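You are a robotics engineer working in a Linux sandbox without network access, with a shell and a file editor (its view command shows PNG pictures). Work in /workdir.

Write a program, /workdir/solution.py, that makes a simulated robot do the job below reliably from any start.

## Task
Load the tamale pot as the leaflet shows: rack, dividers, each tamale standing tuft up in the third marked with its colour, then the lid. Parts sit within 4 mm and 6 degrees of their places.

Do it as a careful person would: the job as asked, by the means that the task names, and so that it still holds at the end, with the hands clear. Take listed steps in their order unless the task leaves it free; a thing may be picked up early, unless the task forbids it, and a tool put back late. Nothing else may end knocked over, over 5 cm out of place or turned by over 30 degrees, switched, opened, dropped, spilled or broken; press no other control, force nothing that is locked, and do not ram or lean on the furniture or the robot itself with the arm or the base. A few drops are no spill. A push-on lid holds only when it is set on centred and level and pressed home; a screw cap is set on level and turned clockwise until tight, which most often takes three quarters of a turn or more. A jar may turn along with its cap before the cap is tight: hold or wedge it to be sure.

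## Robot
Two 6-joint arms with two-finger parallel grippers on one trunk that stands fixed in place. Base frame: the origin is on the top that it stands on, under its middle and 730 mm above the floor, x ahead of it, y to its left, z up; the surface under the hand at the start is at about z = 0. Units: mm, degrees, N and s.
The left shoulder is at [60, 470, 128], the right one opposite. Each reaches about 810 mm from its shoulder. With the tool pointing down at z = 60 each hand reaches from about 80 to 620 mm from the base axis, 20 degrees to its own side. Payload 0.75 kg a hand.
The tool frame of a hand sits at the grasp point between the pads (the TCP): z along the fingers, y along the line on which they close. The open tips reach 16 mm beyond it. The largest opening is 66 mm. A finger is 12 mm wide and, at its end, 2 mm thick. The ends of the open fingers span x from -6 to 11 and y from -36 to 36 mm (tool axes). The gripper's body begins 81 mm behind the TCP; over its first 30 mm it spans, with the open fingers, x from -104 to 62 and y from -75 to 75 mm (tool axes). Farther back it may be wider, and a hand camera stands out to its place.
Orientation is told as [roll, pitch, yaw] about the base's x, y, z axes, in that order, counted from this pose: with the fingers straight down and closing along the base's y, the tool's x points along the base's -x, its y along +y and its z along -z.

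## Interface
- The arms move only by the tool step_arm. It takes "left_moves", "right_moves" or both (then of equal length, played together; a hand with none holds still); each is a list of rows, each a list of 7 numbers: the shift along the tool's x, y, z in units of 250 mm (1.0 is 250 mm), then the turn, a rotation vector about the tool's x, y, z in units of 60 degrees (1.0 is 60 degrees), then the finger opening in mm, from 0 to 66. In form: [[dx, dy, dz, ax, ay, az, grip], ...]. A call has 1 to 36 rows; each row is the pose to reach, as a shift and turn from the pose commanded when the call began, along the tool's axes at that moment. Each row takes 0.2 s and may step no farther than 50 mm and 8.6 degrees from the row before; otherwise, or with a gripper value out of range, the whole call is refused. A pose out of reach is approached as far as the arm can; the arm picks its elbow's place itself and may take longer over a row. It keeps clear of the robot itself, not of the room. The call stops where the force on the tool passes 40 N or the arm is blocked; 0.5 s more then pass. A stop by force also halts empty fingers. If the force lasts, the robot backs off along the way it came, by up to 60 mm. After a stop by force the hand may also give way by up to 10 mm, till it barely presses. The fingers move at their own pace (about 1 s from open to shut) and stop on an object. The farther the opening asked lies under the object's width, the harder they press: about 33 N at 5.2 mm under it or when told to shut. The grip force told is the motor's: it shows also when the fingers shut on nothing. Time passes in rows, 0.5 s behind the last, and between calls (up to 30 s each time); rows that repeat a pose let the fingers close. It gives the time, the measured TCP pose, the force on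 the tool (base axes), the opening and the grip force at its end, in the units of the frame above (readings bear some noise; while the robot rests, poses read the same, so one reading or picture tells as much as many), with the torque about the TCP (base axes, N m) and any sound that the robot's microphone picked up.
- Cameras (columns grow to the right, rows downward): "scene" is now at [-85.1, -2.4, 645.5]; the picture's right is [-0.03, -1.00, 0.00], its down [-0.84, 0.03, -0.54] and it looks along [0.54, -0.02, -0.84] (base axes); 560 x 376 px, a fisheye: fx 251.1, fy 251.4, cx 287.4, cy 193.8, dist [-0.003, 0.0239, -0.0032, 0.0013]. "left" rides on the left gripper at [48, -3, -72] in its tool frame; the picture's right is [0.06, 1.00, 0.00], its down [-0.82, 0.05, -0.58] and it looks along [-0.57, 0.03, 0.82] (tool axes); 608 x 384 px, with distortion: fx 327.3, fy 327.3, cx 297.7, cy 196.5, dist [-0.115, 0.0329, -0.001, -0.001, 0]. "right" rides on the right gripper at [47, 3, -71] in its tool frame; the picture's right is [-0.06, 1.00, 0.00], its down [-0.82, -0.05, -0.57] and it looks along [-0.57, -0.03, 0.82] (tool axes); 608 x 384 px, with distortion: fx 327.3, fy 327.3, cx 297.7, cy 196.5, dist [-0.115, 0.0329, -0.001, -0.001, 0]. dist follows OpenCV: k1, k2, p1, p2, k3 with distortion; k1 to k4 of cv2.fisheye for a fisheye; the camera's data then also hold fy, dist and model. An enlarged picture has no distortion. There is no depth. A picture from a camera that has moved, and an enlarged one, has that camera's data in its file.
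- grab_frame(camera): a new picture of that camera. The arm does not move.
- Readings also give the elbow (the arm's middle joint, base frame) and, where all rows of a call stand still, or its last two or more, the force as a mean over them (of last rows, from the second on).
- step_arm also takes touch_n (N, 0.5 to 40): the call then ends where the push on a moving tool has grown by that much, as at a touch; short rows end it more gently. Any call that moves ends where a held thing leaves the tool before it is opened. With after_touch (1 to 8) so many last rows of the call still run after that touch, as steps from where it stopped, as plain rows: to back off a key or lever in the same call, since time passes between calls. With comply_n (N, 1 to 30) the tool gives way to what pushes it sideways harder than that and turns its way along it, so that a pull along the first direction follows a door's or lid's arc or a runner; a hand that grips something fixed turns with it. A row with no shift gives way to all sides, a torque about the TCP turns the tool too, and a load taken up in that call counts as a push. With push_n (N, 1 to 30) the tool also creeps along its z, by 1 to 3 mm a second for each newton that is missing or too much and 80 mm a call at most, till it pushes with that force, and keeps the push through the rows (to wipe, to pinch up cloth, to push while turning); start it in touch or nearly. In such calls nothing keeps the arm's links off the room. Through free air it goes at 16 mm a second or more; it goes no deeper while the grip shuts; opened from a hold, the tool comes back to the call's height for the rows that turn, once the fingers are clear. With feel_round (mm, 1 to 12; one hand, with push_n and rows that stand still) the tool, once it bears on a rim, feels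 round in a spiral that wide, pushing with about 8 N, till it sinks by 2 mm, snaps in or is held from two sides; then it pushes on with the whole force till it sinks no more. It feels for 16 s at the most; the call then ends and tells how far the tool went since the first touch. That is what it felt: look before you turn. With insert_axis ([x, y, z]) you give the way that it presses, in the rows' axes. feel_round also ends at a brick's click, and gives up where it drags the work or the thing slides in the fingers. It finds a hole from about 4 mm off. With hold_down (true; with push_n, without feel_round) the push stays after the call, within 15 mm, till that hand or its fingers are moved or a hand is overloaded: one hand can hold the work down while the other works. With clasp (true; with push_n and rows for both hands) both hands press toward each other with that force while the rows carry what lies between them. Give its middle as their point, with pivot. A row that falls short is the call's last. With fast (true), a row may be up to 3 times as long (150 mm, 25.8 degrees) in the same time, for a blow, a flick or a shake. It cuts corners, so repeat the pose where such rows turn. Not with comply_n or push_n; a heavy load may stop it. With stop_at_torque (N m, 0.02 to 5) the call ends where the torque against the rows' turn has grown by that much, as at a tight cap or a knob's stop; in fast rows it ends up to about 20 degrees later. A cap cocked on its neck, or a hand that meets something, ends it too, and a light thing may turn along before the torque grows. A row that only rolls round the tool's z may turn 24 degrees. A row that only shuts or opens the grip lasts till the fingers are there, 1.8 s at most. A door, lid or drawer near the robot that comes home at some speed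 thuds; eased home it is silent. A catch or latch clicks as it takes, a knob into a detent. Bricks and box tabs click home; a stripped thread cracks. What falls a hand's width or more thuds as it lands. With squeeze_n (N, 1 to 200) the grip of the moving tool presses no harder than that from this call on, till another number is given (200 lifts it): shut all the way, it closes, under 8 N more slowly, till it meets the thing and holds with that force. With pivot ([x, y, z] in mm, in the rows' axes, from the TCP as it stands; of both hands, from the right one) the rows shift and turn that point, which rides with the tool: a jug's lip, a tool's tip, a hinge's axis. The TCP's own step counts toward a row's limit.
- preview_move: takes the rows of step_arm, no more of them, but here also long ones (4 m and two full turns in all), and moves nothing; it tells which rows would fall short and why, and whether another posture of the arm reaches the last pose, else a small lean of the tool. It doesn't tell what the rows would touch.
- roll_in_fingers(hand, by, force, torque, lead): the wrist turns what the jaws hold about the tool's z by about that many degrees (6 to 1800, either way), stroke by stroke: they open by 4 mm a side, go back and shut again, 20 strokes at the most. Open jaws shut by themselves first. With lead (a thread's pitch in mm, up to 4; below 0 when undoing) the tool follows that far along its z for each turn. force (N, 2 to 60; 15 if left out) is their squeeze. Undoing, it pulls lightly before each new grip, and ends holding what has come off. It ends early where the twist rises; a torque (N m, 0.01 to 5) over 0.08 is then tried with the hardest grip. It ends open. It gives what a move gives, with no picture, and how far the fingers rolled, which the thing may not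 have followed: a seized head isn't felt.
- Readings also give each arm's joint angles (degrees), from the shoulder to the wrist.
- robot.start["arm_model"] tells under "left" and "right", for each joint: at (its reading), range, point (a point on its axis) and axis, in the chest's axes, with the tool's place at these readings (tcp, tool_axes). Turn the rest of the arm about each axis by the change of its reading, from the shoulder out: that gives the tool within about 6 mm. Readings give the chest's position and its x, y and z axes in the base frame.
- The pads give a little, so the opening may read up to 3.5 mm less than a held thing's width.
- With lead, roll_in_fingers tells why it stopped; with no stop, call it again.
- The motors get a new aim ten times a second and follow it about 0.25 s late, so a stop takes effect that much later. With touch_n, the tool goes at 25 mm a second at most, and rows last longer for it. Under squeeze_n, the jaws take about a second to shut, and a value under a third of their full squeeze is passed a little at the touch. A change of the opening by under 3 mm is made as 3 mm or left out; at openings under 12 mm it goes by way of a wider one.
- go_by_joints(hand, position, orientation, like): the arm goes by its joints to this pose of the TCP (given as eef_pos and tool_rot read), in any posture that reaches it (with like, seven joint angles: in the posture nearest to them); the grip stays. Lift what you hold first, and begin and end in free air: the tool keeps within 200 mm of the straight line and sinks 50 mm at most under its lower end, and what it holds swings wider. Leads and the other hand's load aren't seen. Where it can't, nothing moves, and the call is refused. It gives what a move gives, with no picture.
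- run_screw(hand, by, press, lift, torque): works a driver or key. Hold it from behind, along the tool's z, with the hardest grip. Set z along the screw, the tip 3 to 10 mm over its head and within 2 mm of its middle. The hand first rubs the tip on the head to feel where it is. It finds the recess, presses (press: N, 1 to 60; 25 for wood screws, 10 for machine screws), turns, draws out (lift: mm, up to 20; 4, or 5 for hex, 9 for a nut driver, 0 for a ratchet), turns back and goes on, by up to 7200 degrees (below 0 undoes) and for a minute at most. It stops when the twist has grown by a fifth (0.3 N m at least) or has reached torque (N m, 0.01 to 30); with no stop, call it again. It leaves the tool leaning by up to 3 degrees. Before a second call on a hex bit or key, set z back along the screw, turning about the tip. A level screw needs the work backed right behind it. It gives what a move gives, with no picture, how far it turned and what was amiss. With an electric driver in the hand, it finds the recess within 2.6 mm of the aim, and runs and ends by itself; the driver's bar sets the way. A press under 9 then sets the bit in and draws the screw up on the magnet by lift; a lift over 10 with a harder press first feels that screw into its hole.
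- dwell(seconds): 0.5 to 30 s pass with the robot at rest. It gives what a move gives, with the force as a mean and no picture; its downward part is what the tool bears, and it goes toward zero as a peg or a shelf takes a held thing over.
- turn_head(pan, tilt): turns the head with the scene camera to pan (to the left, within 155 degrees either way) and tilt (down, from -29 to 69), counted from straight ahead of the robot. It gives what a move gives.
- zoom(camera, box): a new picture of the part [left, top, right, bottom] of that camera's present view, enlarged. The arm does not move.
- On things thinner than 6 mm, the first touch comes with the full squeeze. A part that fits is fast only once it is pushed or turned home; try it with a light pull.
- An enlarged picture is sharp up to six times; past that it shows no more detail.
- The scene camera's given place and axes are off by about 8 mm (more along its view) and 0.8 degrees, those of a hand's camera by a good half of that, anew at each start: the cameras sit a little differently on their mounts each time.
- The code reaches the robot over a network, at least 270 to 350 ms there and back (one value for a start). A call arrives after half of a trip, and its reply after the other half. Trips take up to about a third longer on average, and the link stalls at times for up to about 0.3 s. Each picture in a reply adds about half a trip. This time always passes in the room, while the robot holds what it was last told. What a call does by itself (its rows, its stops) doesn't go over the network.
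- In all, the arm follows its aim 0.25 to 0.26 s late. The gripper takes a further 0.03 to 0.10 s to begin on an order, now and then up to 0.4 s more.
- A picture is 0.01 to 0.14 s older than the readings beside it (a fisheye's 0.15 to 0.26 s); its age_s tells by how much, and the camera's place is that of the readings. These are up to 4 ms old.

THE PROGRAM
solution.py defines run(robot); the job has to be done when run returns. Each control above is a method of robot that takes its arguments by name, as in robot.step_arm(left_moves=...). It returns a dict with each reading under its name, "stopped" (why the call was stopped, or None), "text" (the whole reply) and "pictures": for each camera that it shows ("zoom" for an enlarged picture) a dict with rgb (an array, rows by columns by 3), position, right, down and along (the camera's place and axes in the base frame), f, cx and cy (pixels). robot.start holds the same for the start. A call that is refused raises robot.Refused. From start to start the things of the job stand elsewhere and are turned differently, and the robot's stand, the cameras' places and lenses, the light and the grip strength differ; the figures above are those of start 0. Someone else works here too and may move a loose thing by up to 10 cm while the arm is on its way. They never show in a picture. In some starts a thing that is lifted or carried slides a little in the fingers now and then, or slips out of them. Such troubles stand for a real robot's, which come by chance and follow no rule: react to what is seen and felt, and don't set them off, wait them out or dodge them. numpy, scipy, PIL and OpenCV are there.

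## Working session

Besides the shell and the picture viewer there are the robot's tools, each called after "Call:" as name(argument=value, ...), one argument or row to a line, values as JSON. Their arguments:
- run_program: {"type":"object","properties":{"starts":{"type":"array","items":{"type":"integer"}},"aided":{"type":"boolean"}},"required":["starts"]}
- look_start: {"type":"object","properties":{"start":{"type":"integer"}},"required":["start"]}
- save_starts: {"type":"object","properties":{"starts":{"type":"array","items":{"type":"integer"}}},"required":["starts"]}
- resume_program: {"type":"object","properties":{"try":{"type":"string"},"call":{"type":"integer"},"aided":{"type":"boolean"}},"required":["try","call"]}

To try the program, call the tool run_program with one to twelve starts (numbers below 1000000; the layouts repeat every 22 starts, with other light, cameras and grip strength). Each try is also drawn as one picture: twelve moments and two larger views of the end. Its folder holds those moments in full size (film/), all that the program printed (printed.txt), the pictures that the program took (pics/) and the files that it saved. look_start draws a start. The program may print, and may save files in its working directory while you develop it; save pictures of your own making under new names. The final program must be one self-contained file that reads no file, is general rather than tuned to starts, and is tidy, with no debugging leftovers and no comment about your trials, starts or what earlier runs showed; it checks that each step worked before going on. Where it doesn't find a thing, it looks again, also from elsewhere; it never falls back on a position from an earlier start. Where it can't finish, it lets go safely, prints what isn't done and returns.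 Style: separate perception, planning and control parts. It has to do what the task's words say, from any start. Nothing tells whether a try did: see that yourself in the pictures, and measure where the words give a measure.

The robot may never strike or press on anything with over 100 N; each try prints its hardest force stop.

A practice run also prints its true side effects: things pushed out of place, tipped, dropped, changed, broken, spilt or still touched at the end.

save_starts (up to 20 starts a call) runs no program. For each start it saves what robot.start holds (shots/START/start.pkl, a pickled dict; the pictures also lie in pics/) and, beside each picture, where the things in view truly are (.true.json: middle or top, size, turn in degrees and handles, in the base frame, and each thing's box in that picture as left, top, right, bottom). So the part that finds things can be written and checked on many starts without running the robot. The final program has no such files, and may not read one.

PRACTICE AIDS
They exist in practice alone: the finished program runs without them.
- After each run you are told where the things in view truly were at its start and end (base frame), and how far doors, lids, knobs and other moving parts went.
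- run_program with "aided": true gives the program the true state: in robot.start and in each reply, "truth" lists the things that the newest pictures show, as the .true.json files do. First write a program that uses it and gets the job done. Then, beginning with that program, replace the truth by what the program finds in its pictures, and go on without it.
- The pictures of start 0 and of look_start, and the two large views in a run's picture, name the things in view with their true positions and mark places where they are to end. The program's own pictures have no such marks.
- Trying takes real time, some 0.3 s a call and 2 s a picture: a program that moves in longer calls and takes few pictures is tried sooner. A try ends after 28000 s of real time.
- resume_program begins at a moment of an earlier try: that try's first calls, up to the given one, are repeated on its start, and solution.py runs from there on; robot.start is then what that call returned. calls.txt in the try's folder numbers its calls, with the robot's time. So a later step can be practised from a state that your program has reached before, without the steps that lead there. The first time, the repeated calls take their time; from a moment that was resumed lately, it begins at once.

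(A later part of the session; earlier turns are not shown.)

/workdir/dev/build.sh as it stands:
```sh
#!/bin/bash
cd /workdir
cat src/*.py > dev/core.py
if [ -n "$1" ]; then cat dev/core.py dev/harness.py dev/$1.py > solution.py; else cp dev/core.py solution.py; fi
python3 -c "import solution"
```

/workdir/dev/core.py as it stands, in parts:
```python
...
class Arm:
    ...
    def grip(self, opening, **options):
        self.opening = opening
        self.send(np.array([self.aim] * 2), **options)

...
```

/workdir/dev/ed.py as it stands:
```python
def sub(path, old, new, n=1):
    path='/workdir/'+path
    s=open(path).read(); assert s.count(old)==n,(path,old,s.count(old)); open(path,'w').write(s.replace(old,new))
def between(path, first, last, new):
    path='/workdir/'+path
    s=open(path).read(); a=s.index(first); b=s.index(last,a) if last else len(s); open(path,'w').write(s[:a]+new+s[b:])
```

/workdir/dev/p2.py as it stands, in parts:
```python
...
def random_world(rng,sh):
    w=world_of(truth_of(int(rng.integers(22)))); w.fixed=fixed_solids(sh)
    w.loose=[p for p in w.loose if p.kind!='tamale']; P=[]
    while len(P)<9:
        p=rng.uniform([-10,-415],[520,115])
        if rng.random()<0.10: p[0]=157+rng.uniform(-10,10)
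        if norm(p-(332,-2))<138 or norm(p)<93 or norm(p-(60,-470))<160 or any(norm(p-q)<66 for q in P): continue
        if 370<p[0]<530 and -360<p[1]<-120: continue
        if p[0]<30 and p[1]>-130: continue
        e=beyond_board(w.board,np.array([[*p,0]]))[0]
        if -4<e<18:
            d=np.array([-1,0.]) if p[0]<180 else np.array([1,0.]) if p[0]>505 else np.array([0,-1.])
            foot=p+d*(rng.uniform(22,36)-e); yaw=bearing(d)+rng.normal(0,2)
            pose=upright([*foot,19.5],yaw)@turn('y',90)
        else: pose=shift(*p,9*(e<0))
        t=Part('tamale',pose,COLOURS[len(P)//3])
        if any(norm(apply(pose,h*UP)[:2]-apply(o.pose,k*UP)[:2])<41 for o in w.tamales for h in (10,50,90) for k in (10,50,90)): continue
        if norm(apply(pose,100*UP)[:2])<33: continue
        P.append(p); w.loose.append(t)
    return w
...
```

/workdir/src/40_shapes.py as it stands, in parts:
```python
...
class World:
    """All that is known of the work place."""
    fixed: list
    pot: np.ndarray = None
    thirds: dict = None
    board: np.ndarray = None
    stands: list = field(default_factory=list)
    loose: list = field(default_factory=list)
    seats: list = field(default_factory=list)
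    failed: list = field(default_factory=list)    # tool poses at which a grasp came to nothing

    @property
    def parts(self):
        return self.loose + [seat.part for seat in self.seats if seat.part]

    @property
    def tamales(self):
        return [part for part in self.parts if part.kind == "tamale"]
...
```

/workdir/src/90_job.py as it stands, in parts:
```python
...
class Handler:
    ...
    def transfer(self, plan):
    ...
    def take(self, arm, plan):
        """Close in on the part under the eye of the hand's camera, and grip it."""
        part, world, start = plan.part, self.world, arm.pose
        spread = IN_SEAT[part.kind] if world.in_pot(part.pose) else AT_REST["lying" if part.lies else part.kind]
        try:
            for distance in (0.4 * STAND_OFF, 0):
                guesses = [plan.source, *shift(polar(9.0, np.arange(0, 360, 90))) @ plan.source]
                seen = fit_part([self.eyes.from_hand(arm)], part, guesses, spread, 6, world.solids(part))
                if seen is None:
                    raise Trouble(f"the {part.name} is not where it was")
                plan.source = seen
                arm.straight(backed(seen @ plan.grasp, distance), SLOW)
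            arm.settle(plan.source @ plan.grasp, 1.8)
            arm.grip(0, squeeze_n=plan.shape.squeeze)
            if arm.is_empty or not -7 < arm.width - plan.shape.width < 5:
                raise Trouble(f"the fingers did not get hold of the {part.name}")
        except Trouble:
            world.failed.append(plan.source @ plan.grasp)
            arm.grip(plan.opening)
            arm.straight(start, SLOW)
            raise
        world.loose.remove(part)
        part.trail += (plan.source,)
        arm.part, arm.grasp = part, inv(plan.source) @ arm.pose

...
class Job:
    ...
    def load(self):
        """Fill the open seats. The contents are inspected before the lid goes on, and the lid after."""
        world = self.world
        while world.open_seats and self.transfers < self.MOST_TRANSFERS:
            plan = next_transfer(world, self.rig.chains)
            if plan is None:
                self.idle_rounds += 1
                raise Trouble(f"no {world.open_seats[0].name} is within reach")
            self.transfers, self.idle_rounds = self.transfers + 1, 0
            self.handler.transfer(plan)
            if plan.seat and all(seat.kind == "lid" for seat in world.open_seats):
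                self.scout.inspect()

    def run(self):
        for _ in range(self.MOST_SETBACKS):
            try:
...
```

```bash
cd /workdir/dev && cat harness.py none.py judge.py; ls ../runs/024_start77; sed -n 1,12p ../runs/024_start77/printed.txt
```

```text
# ---- development harness (not part of the final program) ----
import pickle, time, traceback, os, sys, builtins
LOG = dict(views=[], fits=[], moves=[], worlds=[])
np.set_printoptions(suppress=True, linewidth=220, precision=1)
_out = None
def dbg(*a):
    print(*a, file=_out, flush=True)
class Spy:
    def __init__(self, robot):
        self._r = robot; self.start = robot.start; self.Refused = robot.Refused; self.truth = []; self.n = 0; self.clock = 0; self.last = robot.start
    def __getattr__(self, name):
        f = getattr(self._r, name)
        def call(**kw):
            self.n += 1
            try: r = f(**kw)
            except self.Refused as e:
                dbg('   [call %d %s refused: %s]' % (self.n, name, str(e)[:200])); raise
            if 'clock' in r: self.clock = r['clock']; self.last = r
            if r.get('pictures'):
                self.truth = r.get('truth') or []
                for k, p in r['pictures'].items():
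                    q = dict(p); ok, q['rgb'] = cv2.imencode('.jpg', p['rgb'][..., ::-1], [cv2.IMWRITE_JPEG_QUALITY, 95, cv2.IMWRITE_JPEG_SAMPLING_FACTOR, cv2.IMWRITE_JPEG_SAMPLING_FACTOR_444])
                    LOG['views'].append(dict(n=self.n, camera=kw.get('camera'), kind=k, pic=q, truth=r.get('truth'), width={h: self.last[h + '_grip_width'] for h in ('left', 'right')}))
            if r.get('stopped'): dbg('   [call %d stopped: %s]' % (self.n, r['stopped']))
            for line in r['text'].split('\n'):
                if any(w in line for w in ('sound', 'heard', 'microphone', 'short')): dbg('   [call %d: %s]' % (self.n, line[:200]))
            return r
        return call
POT_TRUE = upright([332, -2, 9], 0)
MID = dict(rack=54, divider=49, tamale=50, lid=21.5)
def vs_truth(rig, spy, part, pose):
    Q = POT_TRUE @ inv(rig.calibration.pot) @ pose; c = apply(Q, [0, 0, MID[part.kind]])
    T = [t for t in spy.truth if t['name'].endswith(part.kind) and (part.colour or '') in t['name']]
    if not T: return 'at %s no truth' % c
    t = min(T, key=lambda t: norm(c - t['centre']))
    yaw = '' if part.kind in ('tamale', 'lid') else ' dyaw %.1f' % wrap(yaw_of(Q) - t['yaw'] - (90 if part.kind == 'rack' else 0), 120 if part.kind == 'rack' else 180)
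    return 'true %s err %s tilt %.1f/%s%s' % (np.array(t['centre']), c - t['centre'], tilt_of(Q), t['tilt'], yaw)
def wrap_method(cls, name, after=None, before=None):
    f = getattr(cls, name)
    def g(self, *a, **k):
        if before: before(self, *a, **k)
        r = f(self, *a, **k)
        if after: after(self, r, *a, **k)
        return r
    setattr(cls, name, g)
def plain(x):
    if isinstance(x, (list, tuple)): return type(x)(plain(y) for y in x)
    if isinstance(x, dict): return {k: plain(v) for k, v in x.items()}
    if isinstance(x, Seat): return dict(kind=x.kind, colour=x.colour, pose=x.pose, part=plain(x.part), visits=x.visits)
    if hasattr(x, '__dict__'): return dict(_cls=type(x).__name__, **{k: plain(v) for k, v in x.__dict__.items()})
    return x
_run = run
def run(robot):
    global _out, fit_part, fit_pose, fit_pot
    _out = open('debug.txt', 'w'); spy = Spy(robot); LOG['start'] = {k: v for k, v in robot.start.items() if k != 'pictures'}
    J = []; LAST = []
    def at(): return '#%d %.0fs' % (spy.n, spy.clock)
    wrap_method(Rig, '__init__', lambda self, r, *a: J.append(self))
    def placed(self, view, *a):
        if not hasattr(view, 'index'): view.index = len(LOG['views']) - 1
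        LOG['views'][view.index]['pose'] = view.pose
    wrap_method(Eyes, 'placed', placed)
    def hand(self, view, arm, *a): LOG['views'][view.index]['hidden'] = cv2.imencode('.png', view.hidden)[1]; LOG['views'][view.index]['tool'] = arm.pose
    wrap_method(Eyes, 'without', hand)
    old, old_pose, old_pot = fit_part, fit_pose, fit_pot
    def fit_pose(*a):
        LAST.append(old_pose(*a)); return LAST[-1]
    def fit_pot(views, guess, *a):
        f = old_pot(views, guess, *a)
        if sys._getframe(1).f_code.co_name != 'sight_pot': dbg(at(), '  pot v%d %d %.2f' % (views[0].index, f.support, f.share), to_step(inv(J[0].calibration.pot) @ f.pose)[[0, 1, 5]])
        return f
    def fit_part(views, part, guesses, spread, rough, screens):
        LAST.clear(); used = []
        def gs():
            for g in guesses: used.append(g); yield g
        pose = old(views, part, gs(), spread, rough, screens); m = shift(0, 0, MID[part.kind])
        if not used: dbg(at(), '  no guesses for', part.name); return pose
        guess = used[0]
        f = next((f for f in LAST if f.pose is pose), None) or max(LAST, key=lambda f: f.support * f.share)
        caller = sys._getframe(1).f_code.co_name
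        if caller == 'measure_load': caller += str(len(views))
        LOG['fits'].append(dict(n=spy.n, views=[v.index for v in views], kind=part.kind, colour=part.colour, guess=guess, spread=spread, rough=rough, pose=f.pose, ok=pose is not None, share=f.share, support=f.support,
                                pot=J[0].calibration.pot, caller=caller, screens=[(s.pose.astype(np.float32), s.low, s.high, s.halves, s.outer, s.inner) for s in screens]))
        dbg(at(), '  fit%d' % (len(LOG['fits']) - 1), caller, part.name, '%s%d %.2f x%d' % ('' if pose is not None else 'NONE ', f.support, f.share, len(used)), 'd', to_step(inv(guess @ m) @ f.pose @ m), vs_truth(J[0], spy, part, f.pose))
        return pose
    def surveyed(self, r, *a, **k):
        LOG['cal'] = plain(self.calibration); LOG['worlds'].append((spy.n, plain(self.world))); F = POT_TRUE @ inv(self.calibration.pot)
        dbg(at(), 'SURVEY', '; '.join('%s %s%s' % (p.name, np.round(apply(F @ p.pose, p.middle)).astype(int), ' lies' if tilt_of(p.pose) > 20 else '') for p in self.world.loose), 'MISSING', {s.name for s in self.world.seats if self.world.missing(s.name)} or '-')
    wrap_method(Scout, 'survey', surveyed)
    wrap_method(Scout, 'inspect', lambda self, r: dbg(at(), 'INSPECTED', ''.join('x' if s.part else '.' for s in self.world.seats), [p.name for p in self.world.loose if self.world.in_pot(p.pose)]))
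    wrap_method(Handler, 'transfer', None, lambda self, plan: dbg(at(), 'TAKE', plan.part.name, plan.hand, 'PULL' if plan.shape is BY_THE_TUFT else '', 'cost %.1f lean %.0f' % (plan.cost, 180 - tilt_of(plan.grasp)), np.round(place_of(plan.source)), '->', np.round(place_of(plan.target))))
    wrap_method(Handler, 'has_slid', lambda self, r, arm: dbg(at(), '  slid?', r, 'v%d %d %.2f' % (len(LOG['views']) - 1, LAST[-1].support, LAST[-1].share), vs_truth(J[0], spy, arm.part, arm.held_pose)))
    wrap_method(Handler, 'lower', lambda self, r, *a: r or dbg(at(), 'RETRY'))
    wrap_method(Arm, 'grip', lambda self, r, *a, **k: dbg(at(), '  grip', '%.0f' % a[0], k, 'width', self.width, 'force', spy.last[self.name + '_grasp_force']))
    wrap_method(Arm, 'straight', lambda self, r, goal, *a, **k: dbg(at(), '    straight z %.0f' % goal[2, 3], 'miss', place_of(self.pose - goal), to_step(self.pose @ inv(goal))[3:], 'w', self.width, 'F', self.force))
    wrap_method(Arm, 'follow', lambda self, r, path, speed, free=True: LOG['moves'].append(dict(n=spy.n, hand=self.name, path=(path - self.chain.offsets)[[0, max(len(path) - 2, 0), -1]], aim=self.read_chain.joints(self.aim), read=self.read, bias=self.bias.copy(), free=free, load=self.part and self.part.kind, force=self.force)))
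    wrap_method(Rig, 'travel', lambda self, r, arm, goal, *a, **k: dbg(at(), '    travel', arm.name, np.round(place_of(goal)), 'miss', place_of(arm.pose - goal), 'w', arm.width))
    real = builtins.print
    def echo(*a, **k):
        if 'file' not in k: real(at(), '!!', *a, file=_out, flush=True)
        real(*a, **k)
    globals()['print'] = echo
    try:
        (work if 'work' in globals() else _run)(spy)
    except Exception:
        dbg(traceback.format_exc()); real(traceback.format_exc()[-600:])
    finally:
        dbg(at(), 'end')
        with open('log.pkl', 'wb') as f: pickle.dump(LOG, f)

import sys, glob, pickle, numpy as np
sys.path.insert(0, '/workdir/dev')
from core import *
np.set_printoptions(suppress=True, linewidth=200, precision=1)
allerr = []
for pre in sys.argv[1:]:
  for d in sorted(glob.glob('/workdir/runs/%s*' % pre)):
    try: L = pickle.load(open(d + '/log.pkl', 'rb'))
    except Exception: continue
    V = [v for v in L['views'] if v['truth']]
    if not V: continue
    ex = [f for f in L['fits'] if f['caller'] == 'examine' and f['kind'] == 'tamale']
    if not ex: continue
    last = ex[-1]; T = {}
    for i in last['views']:
        for t in L['views'][i]['truth']: T[(t['name'], tuple(t['centre']))] = t
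    T = list(T.values())
    pots = [t for v in V for t in v['truth'] if t['name'] == 'tamale pot' and v['n'] <= last['n']]
    p = pots[-1]; P = upright([*p['centre'][:2], 9], p['yaw'] + 90)
    seats = leaflet_seats(dict(pink=180, red=60, green=-60))
    errs = []
    for s in seats[1:-1]:
        c = apply(P @ s.pose, [0, 0, 50])
        C = [t for t in T if t['name'] == s.name]
        if not C: errs.append(np.nan); continue
        t = min(C, key=lambda t: norm(c - t['centre']))
        errs.append(norm((c - t['centre'])[:2]))
    lid = [t for t in V[-1]['truth'] if 'lid' in t['name'] and 'pot' in t['name']]
    allerr.append(errs)
    print(d[-11:], 'pot', p['centre'][:2], p['yaw'], np.array(errs), 'lid', lid and np.array(lid[0]['centre']) - [*p['centre'][:2], 166])
a = np.array(allerr)[:, 3:].ravel(); print(np.nanpercentile(a, [50, 90, 97, 100]))
calls.txt
debug.txt
film
film.png
log.pkl
pics
printed.txt
solution.py
Done: the pot is loaded and the lid is on.
```

```bash
cd /workdir && cat src/20_view.py src/22_pot.py
```

```text
# ======================================================================================
# Perception: pictures, and fitting a model to them
# ======================================================================================

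# Ranges of hue and of saturation, each as: begins, is full from, is full to, ends.
DYES = {"pink": ((-40, -30, -4, 3), (0.3, 0.45, 0.85, 1.1)),
        "red": ((-4, 2, 14, 20), (0.5, 0.68, 1.0, 1.1)),
        "green": ((70, 82, 135, 150), (0.25, 0.45, 1.0, 1.1))}
HUSKS = {"pink": ((2, 10, 25, 31), (0.12, 0.25, 0.6, 0.72)),
         "red": ((16, 21, 30, 35), (0.5, 0.62, 0.9, 1.1)),
         "green": ((42, 49, 75, 90), (0.25, 0.42, 0.85, 1.1))}
STRAW = ((26, 33, 56, 66), (0.15, 0.25, 0.65, 0.8))
WOOD = ((20, 27, 46, 54), (0.2, 0.32, 0.75, 0.9))


def told_pose(picture):
    axes = np.column_stack([picture["right"], picture["down"], picture["along"]])
    return make_pose(Rotation.from_matrix(axes).as_matrix(), picture["position"])


recent = lru_cache(maxsize=4)    # images derived from a picture are large, so only the latest are kept


class View:
    """A picture with its lens and the pose of its camera (x right, y down, z ahead)."""

    def __init__(self, camera, picture):
        self.camera, self.pose, self.told = camera, told_pose(picture), told_pose(picture)
        self.rgb = picture["rgb"]
        self.size = np.array(self.rgb.shape[1::-1])
        self.focal = np.array([picture["f"], picture.get("fy", picture["f"])])
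        self.centre = np.array([picture["cx"], picture["cy"]])
        self.lens, self.dist = picture.get("model"), picture.get("dist")
        self.hidden, self.screens = np.zeros(self.rgb.shape[:2], np.uint8), []

    def hide(self, points):
        """Leave out what lies behind the outline of some points."""
        outline = cv2.convexHull(self.project(points).round().astype(np.int32))
        cv2.fillConvexPoly(self.hidden, outline, 1)
        cv2.polylines(self.hidden, [outline], True, 1, 9)

    def paint(self, image, middles, radii, value):
        """Fill the outlines of spheres in an image of this picture's size."""
        for middle, radius in zip(middles, radii):
            cv2.circle(image, self.project(middle).round().astype(int), int(min(radius * self.scale(middle), 1e3)), value, -1)

    @property
    @recent
    def hsv(self):
        return cv2.split(cv2.cvtColor(smooth(np.float32(self.rgb), 0.7) + 1, cv2.COLOR_RGB2HSV))

    @property
    @recent
    def log(self):
        return np.log(smooth(np.float32(self.rgb), 0.6) + 12)

    @lru_cache(maxsize=8)
    def tinted(self, hues, saturations):
        """How well every pixel fits a range of hues and one of saturations, both with soft ends."""
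        hue, saturation, value = self.hsv
        hue = hue - np.float32(360) * (hue > hues[0] + 360)
        return within(hue, *hues) * within(saturation, *saturations) * ramp(value, 10, 22)

    def dye(self, colour):
        """How well every pixel fits a pot mark or a tamale's band."""
        return self.tinted(*DYES[colour])

    def project(self, points):
        """Pixels of points in the base frame; far off the picture for what lies behind the camera."""
        x, y, z = np.moveaxis((points - place_of(self.pose)) @ self.pose[:3, :3], -1, 0)
        if self.lens == "fisheye":
            r = np.hypot(x, y) + 1e-9
            angle = np.arctan2(r, z)
            scale = angle * np.polyval([*self.dist[::-1], 1], angle ** 2) / r
            x, y = x * scale, y * scale
        else:
            x, y = x / np.maximum(z, 1e-3), y / np.maximum(z, 1e-3)
            if self.lens is not None:
                k1, k2, p1, p2, k3 = self.dist
                r2 = np.minimum(x * x + y * y, 4.0)
                scale = np.polyval([k3, k2, k1, 1], r2)
                x, y = (x * scale + 2 * p1 * x * y + p2 * (r2 + 2 * x * x),
                        y * scale + 2 * p2 * x * y + p1 * (r2 + 2 * y * y))
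        return np.clip(np.stack([x, y], -1) * self.focal + self.centre, -1e4, 1e4)

    def shows(self, pixels, border=1):
        return ((pixels >= border) & (pixels <= self.size - 1 - border)).all(-1) & (sample(self.hidden, pixels) == 0)

    def sees(self, points):
        """Whether points lie in the picture and none of the screening solids stands before them."""
        seen = self.shows(self.project(points), 3)
        if self.screens and seen.any():
            steps = np.arange(2.0, min(norm(points - place_of(self.pose)).min(), 130.0), 3.0)
            rays = points[seen, None] + steps[:, None] * self.towards(points[seen])[:, None]
            seen[seen] = clearance(self.screens, rays, np.zeros(len(steps)), 1.0) >= 1.0
        return seen

    def towards(self, points):
        return unit(place_of(self.pose) - points)

    def scale(self, point):
        """Pixels to the millimetre at a point."""
        across = unit(np.cross(self.towards(point), self.pose[:3, 1]))
        return norm(self.project(point + across) - self.project(point))


def sample(image, pixels, outside=0.0):
    """Interpolated values of an image at an array of pixel positions."""
    flat = pixels.reshape(-1, 2).astype(np.float32)
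    padded = np.resize(flat, (-(-max(len(flat), 1) // 1024), 1024, 2))
    values = cv2.remap(image, padded, None, cv2.INTER_LINEAR, borderValue=(outside,) * 4)
    return values.reshape(-1, *image.shape[2:])[:len(flat)].reshape(pixels.shape[:-1] + image.shape[2:])


def smooth(image, sigma):
    return cv2.GaussianBlur(image, (0, 0), sigma)


def ramp(value, low, high):
    return np.clip((value - low) / (high - low), 0, 1)


def within(value, begins, full_from, full_to, ends):
    return ramp(value, begins, full_from) * ramp(value, ends, full_to)


def evidence(view, image, poses, points):
    """For each pose, the mean of an image at the model's points."""
    return sample(image, view.project(apply(poses, points))).mean(-1)


def ranked(found, least):
    """Of pairs of a score and a find, the finds that pass a least score, the best first."""
    return [find for score, find in sorted(found, key=lambda entry: -entry[0]) if score > least]


class Plan:
    """A square in the xy plane of a frame, cut into cells, onto which pictures are laid for searching."""

    def __init__(self, frame, half, cell):
        self.frame, self.cell = frame, cell
        self.axis = cell * np.arange(-int(half / cell), int(half / cell) + 1)
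        self.points = apply(frame, grid(self.axis, self.axis, [0])).reshape(len(self.axis), -1, 3)

    def lay(self, view, image, height=0.0):
        return sample(image, view.project(self.points + height * self.frame[:3, 2]))

    def gather(self, layer, offsets):
        """For each cell, the mean of a layer at the given offsets from it."""
        steps = np.round(offsets[:, :2] / self.cell).astype(int)
        half = np.abs(steps).max()
        kernel = np.zeros((2 * half + 1,) * 2, np.float32)
        np.add.at(kernel, tuple((steps + half).T), 1 / len(steps))
        return cv2.filter2D(layer.astype(np.float32), -1, kernel, borderType=cv2.BORDER_CONSTANT)

    def best(self, score, radius):
        """The highest score within a radius of the middle, and the frame shifted to that cell."""
        score = np.where(np.hypot(self.axis[:, None], self.axis) <= radius, score, -np.inf)
        i, j = np.unravel_index(score.argmax(), score.shape)
        return score[i, j], self.frame @ shift(self.axis[i], self.axis[j], 0)


@dataclass
class Matches:
    """Model points, the pixels where they were seen, and the directions in which that was measured."""
    view: View
    points: np.ndarray
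    pixels: np.ndarray
    normals: np.ndarray
    sought: int

    def only(self, keep):
        return Matches(self.view, self.points[keep], self.pixels[keep], self.normals[keep], self.sought)

    def misses(self, pose):
        return ((self.view.project(apply(pose, self.points)) - self.pixels) * self.normals).sum(-1)


def match_edges(view, pose, image, points, along, outward, reach, least, signed=True, twin=None):
    """Look across a model's edges for the place where the image falls off outwards.

    `along` and `outward` are directions at the points, `reach` is in pixels and `least` is the
    smallest slope that counts. Unless `signed`, a rise counts like a fall. `twin` is the way to a
    second edge that runs close beside a straight one.
    """
    pixels, ahead, beyond = (view.project(apply(pose, points + d)) for d in (0, 0.3 * along, 0.3 * outward))
    normals = unit(ahead - pixels)[:, ::-1] * [1, -1]
    normals *= np.sign(((beyond - pixels) * normals).sum(-1))[:, None]
    steps = np.arange(-reach - 1, reach + 1.1, 0.5)
    profile = sample(image, pixels[:, None] + steps[:, None] * normals[:, None])
    slope = -ndimage.gaussian_filter1d(profile, 2.0, axis=1, order=1, mode="nearest") * 2
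    if not signed:
        slope = norm(slope) if slope.ndim == 3 else np.abs(slope)
    if twin is not None:
        apart = ((view.project(apply(pose, points + twin)) - pixels) * normals).sum(-1).mean()
        slope = slope + 0.8 * ndimage.shift(slope, (0, -2 * apart), order=1, mode="nearest")
    at = (slope * (1 - 0.4 * (steps / steps[-1]) ** 2))[:, 1:-1].argmax(1) + 1
    before, top, after = (slope[np.arange(len(at)), at + k] for k in (-1, 0, 1))
    bend = np.minimum(before - 2 * top + after, -1e-6)
    offset = steps[at] + 0.25 * (before - after) / bend
    found = pixels + offset[:, None] * normals
    seen = view.sees(apply(pose, points))
    keep = (top > least) & (np.abs(offset - steps[at]) < 1) & view.shows(found, 3) & seen
    return Matches(view, points, found, normals, seen.sum()).only(keep)


@dataclass
class Fit:
    """A fitted pose, how many matches support it, and their share of all that were sought."""
    pose: np.ndarray
    information: np.ndarray
    support: int = 0
    share: float = 0.0


def fit_pose(views, match, guess, spread, about, rough):
    """Fit a pose to pictures; `match(view, pose, reach)` gives a list of Matches.

    `spread` tells how far the guess may be off along its own axes and in turns about the model's
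    point `about`. The search for matches begins `rough` mm wide and narrows down.
    """
    prior = np.diag(1 / np.array(spread, float) ** 2)
    before, after = guess @ shift(about), shift(-np.array(about))
    scales = [view.scale(place_of(before)) for view in views]
    step = np.zeros(6)
    for width in rough * np.array([1.0, 0.8, 0.55, 0.35, 0.2, 0.1]):
        reaches = [max(width * scale, 3.0) for scale in scales]
        found = [(m, reach) for view, reach in zip(views, reaches) for m in match(view, before @ from_step(step) @ after, reach)]
        sought, found = sum(m.sought for m, _ in found), [(m, reach) for m, reach in found if len(m.points)]
        if not found:
            return Fit(guess, prior)
        widths = np.concatenate([np.full(len(m.points), reach) for m, reach in found])
        for narrowing in (1.0, 0.5, 0.3, 0.2):
            poses = before @ from_step(step + 0.01 * np.eye(7, 6, -1)) @ after
            misses = np.concatenate([m.misses(poses) for m, _ in found], axis=1)
            misses, slopes, tolerance = misses[0], (misses[1:] - misses[0]) / 0.01, narrowing * widths
            weighted = slopes / (1 + (misses / tolerance) ** 2) ** 1.5 / tolerance ** 2
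            information = weighted @ slopes.T + prior
            step = step - np.linalg.solve(information, weighted @ misses + prior @ step)
    support = int((np.abs(misses) < 0.5 * widths).sum())
    return Fit(before @ from_step(step) @ after, information, support, support / sought)


# ======================================================================================
# Perception: the pot, and the calibration of cameras and arms on it
# ======================================================================================

def dye_signal(view, colour):
    """An image that falls off at the edges of a mark or a band."""
    weights = {"pink": (0.5, -1.0, 0.5), "red": (0.7, -1.2, 0.3), "green": (-0.9, 1.0, -0.1)}[colour]
    return view.rgb @ np.float32(weights)


def find_pot(view, near, radius, yaws, orders):
    """Search for the three marks. Gives the pot's rough pose and the angle of each colour's third."""
    plan = Plan(shift(near[0], near[1], BOARD_TOP), radius + POT_OUTER, 3.0)
    layers = {colour: smooth(plan.lay(view, view.dye(colour), MARK_LEVEL), 1.0) for colour in COLOURS}
    best = (1.3, None, None)
    for yaw, thirds in itertools.product(yaws, orders):
        arcs = [plan.gather(layers[colour], polar(POT_INNER, yaw + angle + np.linspace(-22, 22, 23)))
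                for colour, angle in thirds.items()]
        score, pose = plan.best(np.sqrt(np.maximum(arcs, 0)).sum(0), radius)
        if score > best[0]:
            best = (score, pose @ turn("z", yaw), thirds)
    return best[1:]


def mark_outline(middle, radius, half, low, high):
    """Points round a mark, with the directions along its edge and out of it."""
    across, heights = middle + np.linspace(-half + 1.5, half - 1.5, int(half)), np.linspace(low + 2, high - 2, 11)
    parts = []
    for height, sign in ((low, -1), (high, 1)):
        parts.append((polar(radius, across, height), polar(1.0, across + 90), np.tile(sign * UP, (len(across), 1))))
    for sign in (-1, 1):
        angles = np.full(len(heights), middle + sign * half)
        parts.append((polar(radius, angles, heights), np.tile(UP, (len(heights), 1)), polar(sign, angles + 90)))
    return [np.concatenate(part) for part in zip(*parts)]


def past_pot(points, eye):
    """Whether the pot's wall leaves points in view of an eye above its rim; all in the pot's frame."""
    share = np.clip((POT_HEIGHT - points[..., 2:]) / np.maximum(eye[2] - points[..., 2:], 1.0), 0, 1)
    start, way = points[..., :2], (share * (eye - points))[..., :2]
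    nearest = start + way * np.clip(-(start * way).sum(-1) / (norm(way) ** 2 + 1e-6), 0, 1)[..., None]
    return (norm(nearest) > POT_OUTER) | ((norm(start) < POT_OUTER) & (norm(start + way) < POT_INNER - 1)) | (share[..., 0] == 0)


def fit_pot(views, guess, thirds, spread, rough):
    """The pot's pose from the edges of its marks."""

    def match(view, pose, reach):
        eye = place_of(inv(pose) @ view.pose)
        for (colour, middle), size in itertools.product(thirds.items(), (MARK_INSIDE, MARK_OUTSIDE)):
            points, along, outward = mark_outline(middle, *size)
            facing = (unit(points * [1, 1, 0]) * unit(eye - points)).sum(-1)
            seen = (facing < -0.25) & past_pot(points, eye) if size is MARK_INSIDE else facing > 0.25
            m = match_edges(view, pose, dye_signal(view, colour), points[seen], along[seen], outward[seen], reach, 1.5)
            yield m.only(sample(view.dye(colour), m.pixels - 3 * m.normals) > 0.4)

    return fit_pose(views, match, guess, spread, (0, 0, MARK_LEVEL), rough)


class Calibration:
    """Errors of the arms' readings and of the cameras' mounts, solved from sightings of the pot."""

    # How large the errors usually are. For an arm: its camera's mount, its joints, its shoulder's place.
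    ARM_SPREAD = [3.5, 3.5, 6.5, 0.3, 0.3, 0.3, 1.0, 0.6, 0.6, 3, 2, 3, 3.5, 3.5, 1.5]
    SPREADS = {"scene": [5, 5, 9, 0.5, 0.5, 0.5], "left": ARM_SPREAD, "right": ARM_SPREAD,
               "pot": [30, 30, 0.3, 0.01, 0.01, 10]}
    NOISE = np.diag([0.2, 0.2, 0.2, 0.06, 0.06, 0.06]) ** 2

    def __init__(self, chains, mounts):
        self.chains, self.mounts = chains, mounts
        self.errors = {name: np.zeros(len(spread)) for name, spread in self.SPREADS.items()}
        self.first_pot, self.sightings = np.eye(4), []

    @property
    def pot(self):
        return self.first_pot @ from_step(self.errors["pot"])

    def mount(self, hand):
        return self.mounts[hand] @ from_step(self.errors[hand][:6])

    def true_chain(self, hand):
        return self.chains[hand].corrected(self.errors[hand][6:12], self.errors[hand][12:])

    def camera_pose(self, camera, told):
        if camera == "scene":
            return told @ from_step(self.errors[camera])
        read, chain = self.chains[camera].joints(told @ inv(self.mounts[camera])), self.true_chain(camera)
        return chain.pose(read + chain.offsets) @ self.mount(camera)

    def add(self, view, fit):
        weight = np.linalg.cholesky(inv(2 * inv(fit.information) + self.NOISE)).T
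        self.sightings.append((view.camera, view.told, shift(0, 0, -MARK_LEVEL) @ inv(fit.pose) @ view.pose, weight))
        self.solve()

    def misfits(self):
        marks, misfits = self.pot @ shift(0, 0, MARK_LEVEL), []
        for camera, group in itertools.groupby(self.sightings, key=lambda sighting: sighting[0]):
            _, told, seen, weight = map(np.array, zip(*group))
            misfits.append((weight @ to_step(seen @ inv(self.camera_pose(camera, told)) @ marks)[..., None])[..., 0])
        return np.concatenate(misfits)

    def solve(self):
        spreads = np.concatenate(list(self.SPREADS.values()))
        cuts = np.cumsum([len(spread) for spread in self.SPREADS.values()])[:-1]

        def residuals(scaled):
            self.errors = dict(zip(self.SPREADS, np.split(scaled * spreads, cuts)))
            misfits = self.misfits()
            return np.concatenate([(misfits / (1 + (norm(misfits)[:, None] / 5) ** 2) ** 0.25).ravel(), scaled])

        start = np.concatenate(list(self.errors.values())) / spreads
        residuals(least_squares(residuals, start, method="lm", ftol=1e-4).x)
```

```bash
cd /workdir && cat src/24_tamale.py src/26_parts.py
```

```text
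# ======================================================================================
# Perception: the board and the tamales
# ======================================================================================

def find_board(view, pot):
    """The pose of the board's top, with x along its short side, from the edges of the wood under the pot."""
    wood, half = smooth(view.tinted(*WOOD), 0.8), np.array(BOARD_SIZE) / 2
    sides = [(turn("z", angle), half[k % 2], half[1 - k % 2]) for k, angle in enumerate((0, 90, 180, 270))]
    points = np.concatenate([apply(side, grid([out], np.linspace(-run + 10, run - 10, 40), [0])) for side, out, run in sides])
    outward = np.repeat([side[:3, 0] for side, _, _ in sides], 40, axis=0)
    plan = Plan(shift(place_of(pot)), 600, 6.0)
    layer, found = plan.lay(view, wood), []
    for yaw in np.arange(-90, 90, 3):
        inner, outer = (plan.gather(layer, apply(turn("z", yaw), points + 12 * sign * outward)) for sign in (-1, 1))
        found.append((*plan.best(inner - outer, 200), yaw))
    _, place, yaw = max(found, key=lambda entry: entry[0])
    return fit_pose([view], lambda view, pose, reach: [
        match_edges(view, pose, wood, points, np.cross(UP, outward), outward, reach, 0.05)],
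        place @ turn("z", yaw), [10, 10, 0.01, 0.01, 0.01, 3], (0, 0, 0), 15).pose


def beyond_board(board, places):
    """How far places lie outside the board's outline; negative on the board."""
    return (np.abs(apply(inv(board), places)[..., :2]) - np.array(BOARD_SIZE) / 2).max(-1)


def beyond_table(places):
    """How far places lie outside that part of the table which the arms reach."""
    return (np.abs(places[..., :2] - np.mean(TABLE, 1)) - np.ptp(TABLE, axis=1) / 2).max(-1)


def ground(board, places):
    return BOARD_TOP * (beyond_board(board, places) < 0)


def tamale_tints(view, colour):
    """How well every pixel fits the bands and the husk of a tamale, from 0 to 255."""
    dye = smooth(cv2.dilate(view.dye(colour), np.ones((3, 3))), 0.8)
    return np.uint8(255 * dye), np.uint8(255 * view.tinted(*HUSKS[colour]))


def facing(view, poses):
    """Poses of a round thing, turned about its axis so that x points towards the camera."""
    axis = poses[..., :3, 2]
    side = unit(np.cross(axis, place_of(view.pose) - place_of(poses)))
    return make_pose(np.stack([np.cross(side, axis), side, axis], -1), place_of(poses))


def tamale_radius(height):
    return np.interp(height, *TAMALE_PROFILE.T)


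def tamale_rings(heights, half, count):
    height, angle = grid(heights, np.linspace(-half, half, count)).T
    return polar(tamale_radius(height), angle, height)


def tamale_score(view, poses, dye, husk, pot):
    """How well two bands and the husk between them show where these poses would have them."""
    poses, eye = facing(view, poses), place_of(inv(pot) @ view.pose)

    def shown(image, points):
        points = apply(poses, points)
        pixels = view.project(points)
        seen = view.shows(pixels) & past_pot(apply(inv(pot), points), eye)
        return (sample(image, pixels) / 255 * seen).sum(-1) / np.maximum(seen.sum(-1), 0.7 * seen.shape[-1])

    waist, neck = (shown(dye, polar(radius, np.linspace(-75, 75, 9), (low + high) / 2)) for low, high, radius in TAMALE_BANDS)
    from_side = ramp((view.towards(place_of(poses)) * poses[..., :3, 0]).sum(-1), 0.3, 0.55)
    stray = from_side * shown(dye, tamale_rings([24, 53, 94], 55, 4))
    return np.cbrt(waist * (0.1 + 0.9 * neck) * shown(husk, tamale_rings([50, 58, 66], 55, 4))) * np.maximum(1 - 2 * stray, 0)


def resting_poses(board, places):
    """Tamales that stand, or lie in any direction, with their lower band over the given places."""
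    band = np.mean(TAMALE_BANDS[0][:2])
    lying = turn("z", np.arange(0, 360, 12)) @ shift(-band, 0, TAMALE_RADIUS) @ turn("y", 90)
    floors = shift(places[:, 0], places[:, 1], ground(board, places))
    return (floors[:, None] @ np.concatenate([[np.eye(4)], lying])).reshape(-1, 4, 4)


def silhouette(view, pose, profile, heights):
    """Points on both outlines of a round thing, with the directions along and out of them."""
    eye = place_of(inv(pose) @ view.pose)
    radius = np.interp(heights, *profile.T)
    flare = (np.interp(heights + 1, *profile.T) - np.interp(heights - 1, *profile.T)) / 2
    cosine = (radius + flare * (eye[2] - heights)) / max(norm(eye[:2]), 1.0)
    heights, radius, flare, cosine = (np.tile(a[np.abs(cosine) < 0.85], 2) for a in (heights, radius, flare, cosine))
    angle = bearing(eye) + np.degrees(np.arccos(cosine)) * np.repeat([-1, 1], len(cosine) // 2)
    points, outward = polar(radius, angle, heights), unit(polar(1.0, angle, -flare))
    return points, unit(np.cross(outward, eye - points)), outward


def fit_tamale(views, guess, spread, rough, colour):
    """A tamale's pose from its outline and the edges of its bands."""

    def match(view, pose, reach):
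        eye = place_of(inv(pose) @ view.pose)
        signal = dye_signal(view, colour) / (view.rgb @ np.float32([1, 1, 1]) / 3 + 20)
        end_on = abs(unit(eye - TAMALE_HEIGHT / 2 * UP)[2]) > 0.985
        if end_on:
            angles = np.arange(0, 360, 10.0)
            yield match_edges(view, pose, view.log, polar(TAMALE_RADIUS + 0.5, angles, 42), polar(1.0, angles + 90),
                              polar(1.0, angles), reach, 0.04, False)
        for (low, high, radius), sign in itertools.product(() if end_on else TAMALE_BANDS, (-1, 1)):
            angles = bearing(eye) + np.linspace(-65, 65, int(0.7 * radius))
            m = match_edges(view, pose, signal, polar(radius, angles, high if sign > 0 else low), polar(1.0, angles + 90),
                            np.tile(sign * UP, (len(angles), 1)), reach, 0.015)
            yield m.only(sample(view.dye(colour), m.pixels - 2 * m.normals) > 0.25)
        if unit(eye - TAMALE_HEIGHT * UP)[2] > 0.3:
            angles, blur = np.arange(0, 360, 20.0), 1.5 * view.scale(apply(pose, TAMALE_HEIGHT * UP))
            m = match_edges(view, pose, smooth(view.rgb @ np.float32([0.7, 0.7, -0.8]), blur), polar(TUFT_TOP[0], angles, TUFT_TOP[1]),
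                            polar(1.0, angles + 90), polar(1.0, angles), reach + blur, 4 / (blur + 1))
            yield m.only(sample(view.tinted(*STRAW), m.pixels - 2 * blur * m.normals) > 0.4)
        heights = np.r_[8:34:3, 45:75:2.5, 85:98:3]
        yield match_edges(view, pose, view.log, *silhouette(view, pose, TAMALE_PROFILE, heights), reach, 0.04, False)

    return fit_pose(views, match, guess, spread, (0, 0, 50), rough)


def resting_spread(pose):
    return [6, 6, 0.6, 0.3, 0.3, 0.1] if tilt_of(pose) < 45 else [0.6, 6, 6, 8, 1.5, 0.1]


def apart(poses, other):
    """Whether tamales in these poses could be there beside another one."""
    return norm(place_of((poses - other) @ shift(0, 0, 40))) > 30


def best_tamales(views, colour, poses, pot, spread, known, most):
    """Of many poses, those that the pictures bear out best, apart from the known tamales of this colour.

    Each comes as a pair of its merit and the fitted pose.
    """
    tints = [tamale_tints(view, colour) for view in views]
    found, fresh, heights = [], known, np.arange(0, TAMALE_HEIGHT, 3)
    while len(found) < most:
        for pose in fresh:
            poses = poses[apart(poses, pose)]
            for view, (dye, _) in zip(views, tints):
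                view.paint(dye, apply(pose, polar(0.0, 0, heights)), tamale_radius(heights) + 3, 0)
        scores = np.array([tamale_score(view, poses, *tint, pot) for view, tint in zip(views, tints)])
        keep = scores.max(0) > 0.5
        if not keep.any():
            break
        poses, scores = poses[keep], scores[:, keep]
        merits = (np.maximum(scores - 0.25, 0) ** 2).sum(0)
        best = merits.argmax()
        witnesses = [views[k] for k in np.argsort(-scores[:, best])[:2] if scores[k, best] > 0.5]
        fresh = [fit_tamale(witnesses, poses[best], spread(poses[best]), 4, colour).pose]
        found.append((merits[best], fresh[0]))
    return found


def likely_rests(views, colour, pot, board):
    """Poses on the board or the table in which some picture seems to show a tamale of a colour."""
    plan, poses = Plan(shift(300, 0, 33), 700, 3.0), []
    allowed = (norm((plan.points - place_of(pot))[..., :2]) > POT_OUTER + 12) & (beyond_table(plan.points) < 0)
    band = polar(TAMALE_BANDS[0][2], np.array([-50, 0, 50]), np.mean(TAMALE_BANDS[0][:2]))
    for view in views:
        dye, husk = tamale_tints(view, colour)
        likely = plan.lay(view, dye * (cv2.dilate(husk, np.ones((13, 13))) > 127)) > 127
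        places = plan.points[ndimage.maximum_filter(likely, 19) & allowed]
        for batch in np.array_split(places, 1 + len(places) // 400):
            some = resting_poses(board, batch)
            some = some[evidence(view, dye, facing(view, some), band) > 63]
            poses.append(some[tamale_score(view, some, dye, husk, pot) > 0.5])
    return np.concatenate(poses)


# ======================================================================================
# Perception: the rack, the dividers and the lid
# ======================================================================================

HOLES = np.concatenate([polar(radius, third + 60 + HOLE_SPAN / count * (np.arange(count) - (count - 1) / 2), HOLE_LEVEL)
                        for third in THIRDS for radius, count in HOLE_RINGS])


def greyness(view):
    red, _, blue = np.moveaxis(view.log, -1, 0)
    return ramp(view.hsv[1], 0.42, 0.3) * ramp(red - blue, -0.14, -0.06) * ramp(view.hsv[2], 35, 60)


def hole_layer(view, plan):
    """How much darker than its surroundings each cell of the rack's deck is."""
    bright = plan.lay(view, view.log[..., 1].copy(), HOLE_LEVEL)
    disc = cv2.getStructuringElement(cv2.MORPH_ELLIPSE, (2 * int(4.5 / plan.cell) + 1,) * 2)
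    dark = np.minimum(cv2.morphologyEx(bright, cv2.MORPH_BLACKHAT, disc), 0.5)
    return smooth(dark, 1.4 / plan.cell) - smooth(dark, 3.5 / plan.cell)


def find_rack(view, guess, radius, yaws):
    """Search for the rack's pattern of holes, in the plane of its deck. Gives a score and a rough pose."""
    plan = Plan(guess, radius + RACK_RADIUS, 1.0)
    layer = smooth(hole_layer(view, plan), 1.0)
    found = [(*plan.best(plan.gather(layer, apply(turn("z", yaw), HOLES)), radius), yaw) for yaw in yaws]
    score, pose, yaw = max(found, key=lambda entry: entry[0])
    return score, pose @ turn("z", yaw)


def fit_rack(views, guess, spread, rough):
    """The rack's pose from the middles of its holes."""

    def match(view, pose, reach):
        plan = Plan(pose, RACK_RADIUS, 0.5)
        layer, radius = hole_layer(view, plan), min(reach / view.scale(place_of(pose)) + 0.5, 6.0)
        offsets = grid(*[np.arange(-6, 6.1, 0.25)] * 2, [0])
        near = HOLES[:, None] + offsets[norm(offsets) <= radius]
        values = sample(layer, (near[..., 1::-1] - plan.axis[0]) / plan.cell)
        found = near[np.arange(len(HOLES)), values.argmax(1)]
        keep = (values.max(1) > 0.05) & (norm(found - HOLES) < radius - 0.3)
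        pixels = view.project(apply(pose, found))
        seen = view.shows(pixels, 6) & view.sees(apply(pose, HOLES + 4 * UP))
        return [Matches(view, HOLES, pixels, np.tile(way, (len(HOLES), 1)), seen.sum()).only(keep & seen) for way in np.eye(2)]

    return fit_pose(views, match, guess, spread, (0, 0, RACK_DECK), rough)


def find_lid(view, guess, radius):
    """Search for a grey disc with a dark knob. Gives a score and a rough pose."""
    plan, angles = Plan(guess, radius + LID_RADIUS, 2.0), np.arange(0, 360, 6)
    grey, bright = greyness(view), view.log[..., 1].copy()
    disc = np.mean([plan.gather(plan.lay(view, grey, z), polar(r, angles)) for r, z in ((45, 17), (65, 13), (85, 10))], 0)
    knob = plan.lay(view, bright, (KNOB_LOW + LID_HEIGHT) / 2)
    around = plan.gather(knob, polar(34.0, angles)) - plan.gather(knob, polar(*grid([4, 8, 12], angles).T))
    return plan.best(disc * ramp(around, 0.2, 1.2), radius)


def fit_lid(views, guess, spread, rough):
    """The lid's pose from its rim and the outline of its knob."""

    def match(view, pose, reach):
        near = bearing(place_of(inv(pose) @ view.pose))
        for (radius, height), angles, image in (
                (LID_RIM, np.arange(0, 360, 5.0), view.log),
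                (KNOB_TOP, near + np.arange(110, 251, 10.0), -view.log[..., 1]),
                (KNOB_FOOT, near + np.r_[-90:-39:10.0, 40:91:10.0], -view.log[..., 1])):
            yield match_edges(view, pose, image, polar(radius, angles, height), polar(1.0, angles + 90),
                              polar(1.0, angles), reach, 0.04, image.ndim == 2)

    return fit_pose(views, match, guess, spread, (0, 0, KNOB_LOW), rough)


def divider_edges(lowest):
    """The top, the two ends and the foot of a divider: points, the direction along, the direction out."""
    half, ahead = DIVIDER_LENGTH / 2, np.array([1.0, 0, 0])
    across, heights = np.linspace(-half + 5, half - 5, 18), np.linspace(lowest + 6, DIVIDER_HEIGHT - 5, 18)
    return [(grid(across, [0], [DIVIDER_HEIGHT]), ahead, UP), (grid([-half], [0], heights), UP, -ahead),
            (grid([half], [0], heights), UP, ahead), (grid(across, [0], [0]), ahead, -UP)]


def find_dividers(view, board, near, radius):
    """Dividers that stand upright along the board's short side, each as (score, rough pose)."""
    plan = Plan(upright([near[0], near[1], BOARD_TOP], yaw_of(board)), radius, 2.0)
    places = plan.points[beyond_board(board, plan.points) < -20]
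    poses = upright(places[view.shows(view.project(places + DIVIDER_HEIGHT * UP))], yaw_of(board))
    slopes = np.concatenate([cv2.Sobel(smooth(view.log, 1.0), -1, *way, scale=1 / 8) for way in ((1, 0), (0, 1))], -1)
    scores = np.ones(len(poses))
    for points, along, _ in divider_edges(STAND_HEIGHT)[:3]:
        pixels = view.project(apply(poses, points))
        way = unit(pixels[:, -1] - pixels[:, 0])[:, None, None]
        down, right = sample(slopes[..., 3:].copy(), pixels), sample(slopes[..., :3].copy(), pixels)
        across, lengthwise = norm(down * way[..., 0] - right * way[..., 1]), norm(right * way[..., 0] + down * way[..., 1])
        scores = scores * ramp(across - 1.5 * lengthwise, 0.005, 0.05).mean(-1)
        poses, scores = poses[scores > 0.1], scores[scores > 0.1]
    face = grid(np.linspace(-34, 34, 8), [0], np.linspace(30, 90, 7))
    scores, found = np.cbrt(scores) * (0.6 + 0.4 * ramp(evidence(view, greyness(view), poses, face), 0.03, 0.2)), []
    while len(poses):
        found.append((scores.max(), poses[scores.argmax()]))
        apart = (np.abs(apply(inv(found[-1][1]), place_of(poses))[:, :2]) > (DIVIDER_LENGTH, 30)).any(-1)
        poses, scores = poses[apart], scores[apart]
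    return found


def fit_divider(views, guess, spread, rough):
    """A divider's pose from its edges."""

    def match(view, pose, reach):
        eye = place_of(inv(pose) @ view.pose)
        for points, along, outward in divider_edges(0):
            through = np.array([0, DIVIDER_THICKNESS * np.sign(eye[1]), 0])
            if (eye - points[0]) @ outward > 0:
                yield match_edges(view, pose, view.log, points - through / 2, along, outward, reach, 0.03, False, through)
            elif abs(eye[1]) > 25:
                yield match_edges(view, pose, view.log, points + through / 2, along, outward, reach, 0.02, False)

    return fit_pose(views, match, guess, spread, (0, 0, DIVIDER_HEIGHT - 15), rough)


def near_seat(view, kind, place):
    """Poses from which to seek a part that should be at a place in the pot but may sit askew."""
    if kind == "lid":
        score, pose = find_lid(view, shift(0, 0, LID_SKIRT / 2) @ place, 90)
        return [place, pose] if score > 0.6 else []
    if kind == "rack":
        return [place, *ranked([find_rack(view, shift(0, 0, height) @ place, 20, np.arange(0, 120, 3))
                                for height in (0, RAIL_HEIGHT - RACK_DECK, POT_HEIGHT - RACK_DECK)], 0.03)]
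    if kind == "divider":
        return shift(0, 0, np.arange(0, 91, 10)) @ place
    return [place, *(place @ turn("z", angle) @ shift(radius, 0, 0) @ turn("y", tilt)
                     for radius, tilt in ((8, 0), (0, 10), (0, 20)) for angle in range(0, 360, 60))]


# The least number and share of matches with which a part counts as seen, and the share that leaves no doubt.
SEEN = {"rack": (20, 0.5, 0.62), "divider": (8, 0.5, 0.7), "tamale": (15, 0.38, 0.5), "lid": (20, 0.5, 0.7)}


def fitter(part):
    return {"rack": fit_rack, "divider": fit_divider, "lid": fit_lid,
            "tamale": partial(fit_tamale, colour=part.colour)}[part.kind]


def fit_part(views, part, guesses, spread, rough, screens):
    """The pose near one of the guesses that the pictures bear out best, or None.

    `screens` are solids that may hide the part. The first guess is the likeliest.
    """
    (support, share, certain), found = SEEN[part.kind], []
    for view in views:
        view.screens = screens
    for index, guess in enumerate(guesses):
        fit = fitter(part)(views, guess, spread, rough)
        if fit.share >= share and fit.support >= support:
            if index == 0 and fit.share > certain:
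                return fit.pose
            found.append((fit.support * fit.share * (1 if index else 1.5), fit.pose))
    return next(iter(ranked(found, 0)), None)
```

```bash
cd /workdir/dev && export OMP_NUM_THREADS=1 && python3 - <<'E'
from ed import *
sub('src/90_job.py','''        except Trouble:
            world.failed.append(plan.source @ plan.grasp)
            arm.grip(plan.opening)''','''        except Trouble:
            arm.grip(plan.opening)''')
sub('src/90_job.py','''            self.handler.transfer(plan)
            if plan.seat''','''            try:
                self.handler.transfer(plan)
            except Trouble:
                world.failed.append(plan.source @ plan.grasp)
                raise
            if plan.seat''')
sub('src/40_shapes.py','tool poses at which a grasp came to nothing','tool poses of grasps that came to nothing')
E
./build.sh none
sed -i 's/        if p\[0\]<30 and p\[1\]>-130: continue/        if p[0]<30 and p[1]>-130 or p[0]>490 and p[1]>-300: continue/' p2.py
timeout 400 python3 p1.py q 0 1 3 7 15 22 25 37
```

```text
0 green tamale right PULL cost 12.6 lean  60 roll 20 op 30 [ 126. -336.   20.] 2.2 -> [  80. -297.   20.] 11.4 52/12  18.5 0.1
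0 done 17 moves 33s worst 12.6 failed 0
1 pink tamale  right lay cost 7.4 lean  90 roll 0 op 63 [ 549. -340.   19.] 9.0 -> [ 315. -303.   28.] 9.5 41 59/8 5.3 0.1
1 green tamale right PULL cost 8.2 lean  50 roll 10 op 45 [ 202. -423.   19.] 3.6 -> [ 302. -423.   19.] 10.4 70  5.2 0.1
1 done 19 moves 20s worst 8.6 failed 0
3 green tamale right lay cost 7.5 lean 100 roll 0 op 63 [129. -56.  19.] 8.3 -> [ 313. -215.   28.] 8.8 44 39 6.7 0.1
3 done 16 moves 15s worst 8.6 failed 0
7 pink tamale  left  lay cost 7.4 lean  90 roll 0 op 63 [132.  72.  19.] 9.0 -> [313. 215.  28.] 9.5 71 42 7.2 0.1
7 done 17 moves 16s worst 8.6 failed 0
15 pink tamale  right PULL cost 9.3 lean  70 roll 20 op 45 [ 207. -428.   19.] 3.0 -> [ 301. -394.   19.] 10.7 52  5.5 0.0
15 done 19 moves 23s worst 9.3 failed 0
22 green tamale right PULL cost 8.5 lean  60 roll 10 op 45 [ 126. -336.   20.] 2.8 -> [  80. -297.   20.] 11.4 68  6.5 0.1
22 done 17 moves 14s worst 8.6 failed 0
25 green tamale right lay cost 7.4 lean  90 roll 0 op 63 [129. -56.  19.] 9.0 -> [ 313. -215.   28.] 9.5 49 42 6.8 0.1
25 done 16 moves 16s worst 8.6 failed 0
37 pink tamale  right PULL cost 9.1 lean  80 roll 20 op 45 [ 207. -428.   19.] 3.5 -> [ 301. -394.   19.] 11.2 36  5.6 0.0
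37 done 19 moves 16s worst 9.1 failed 0
```

```bash
cd /workdir/dev && export OMP_NUM_THREADS=1 && (nohup nice -n 19 python3 p2.py q 0 80 > /tmp/p2_a.txt 2>&1 &)
```

```text
(no output)
```

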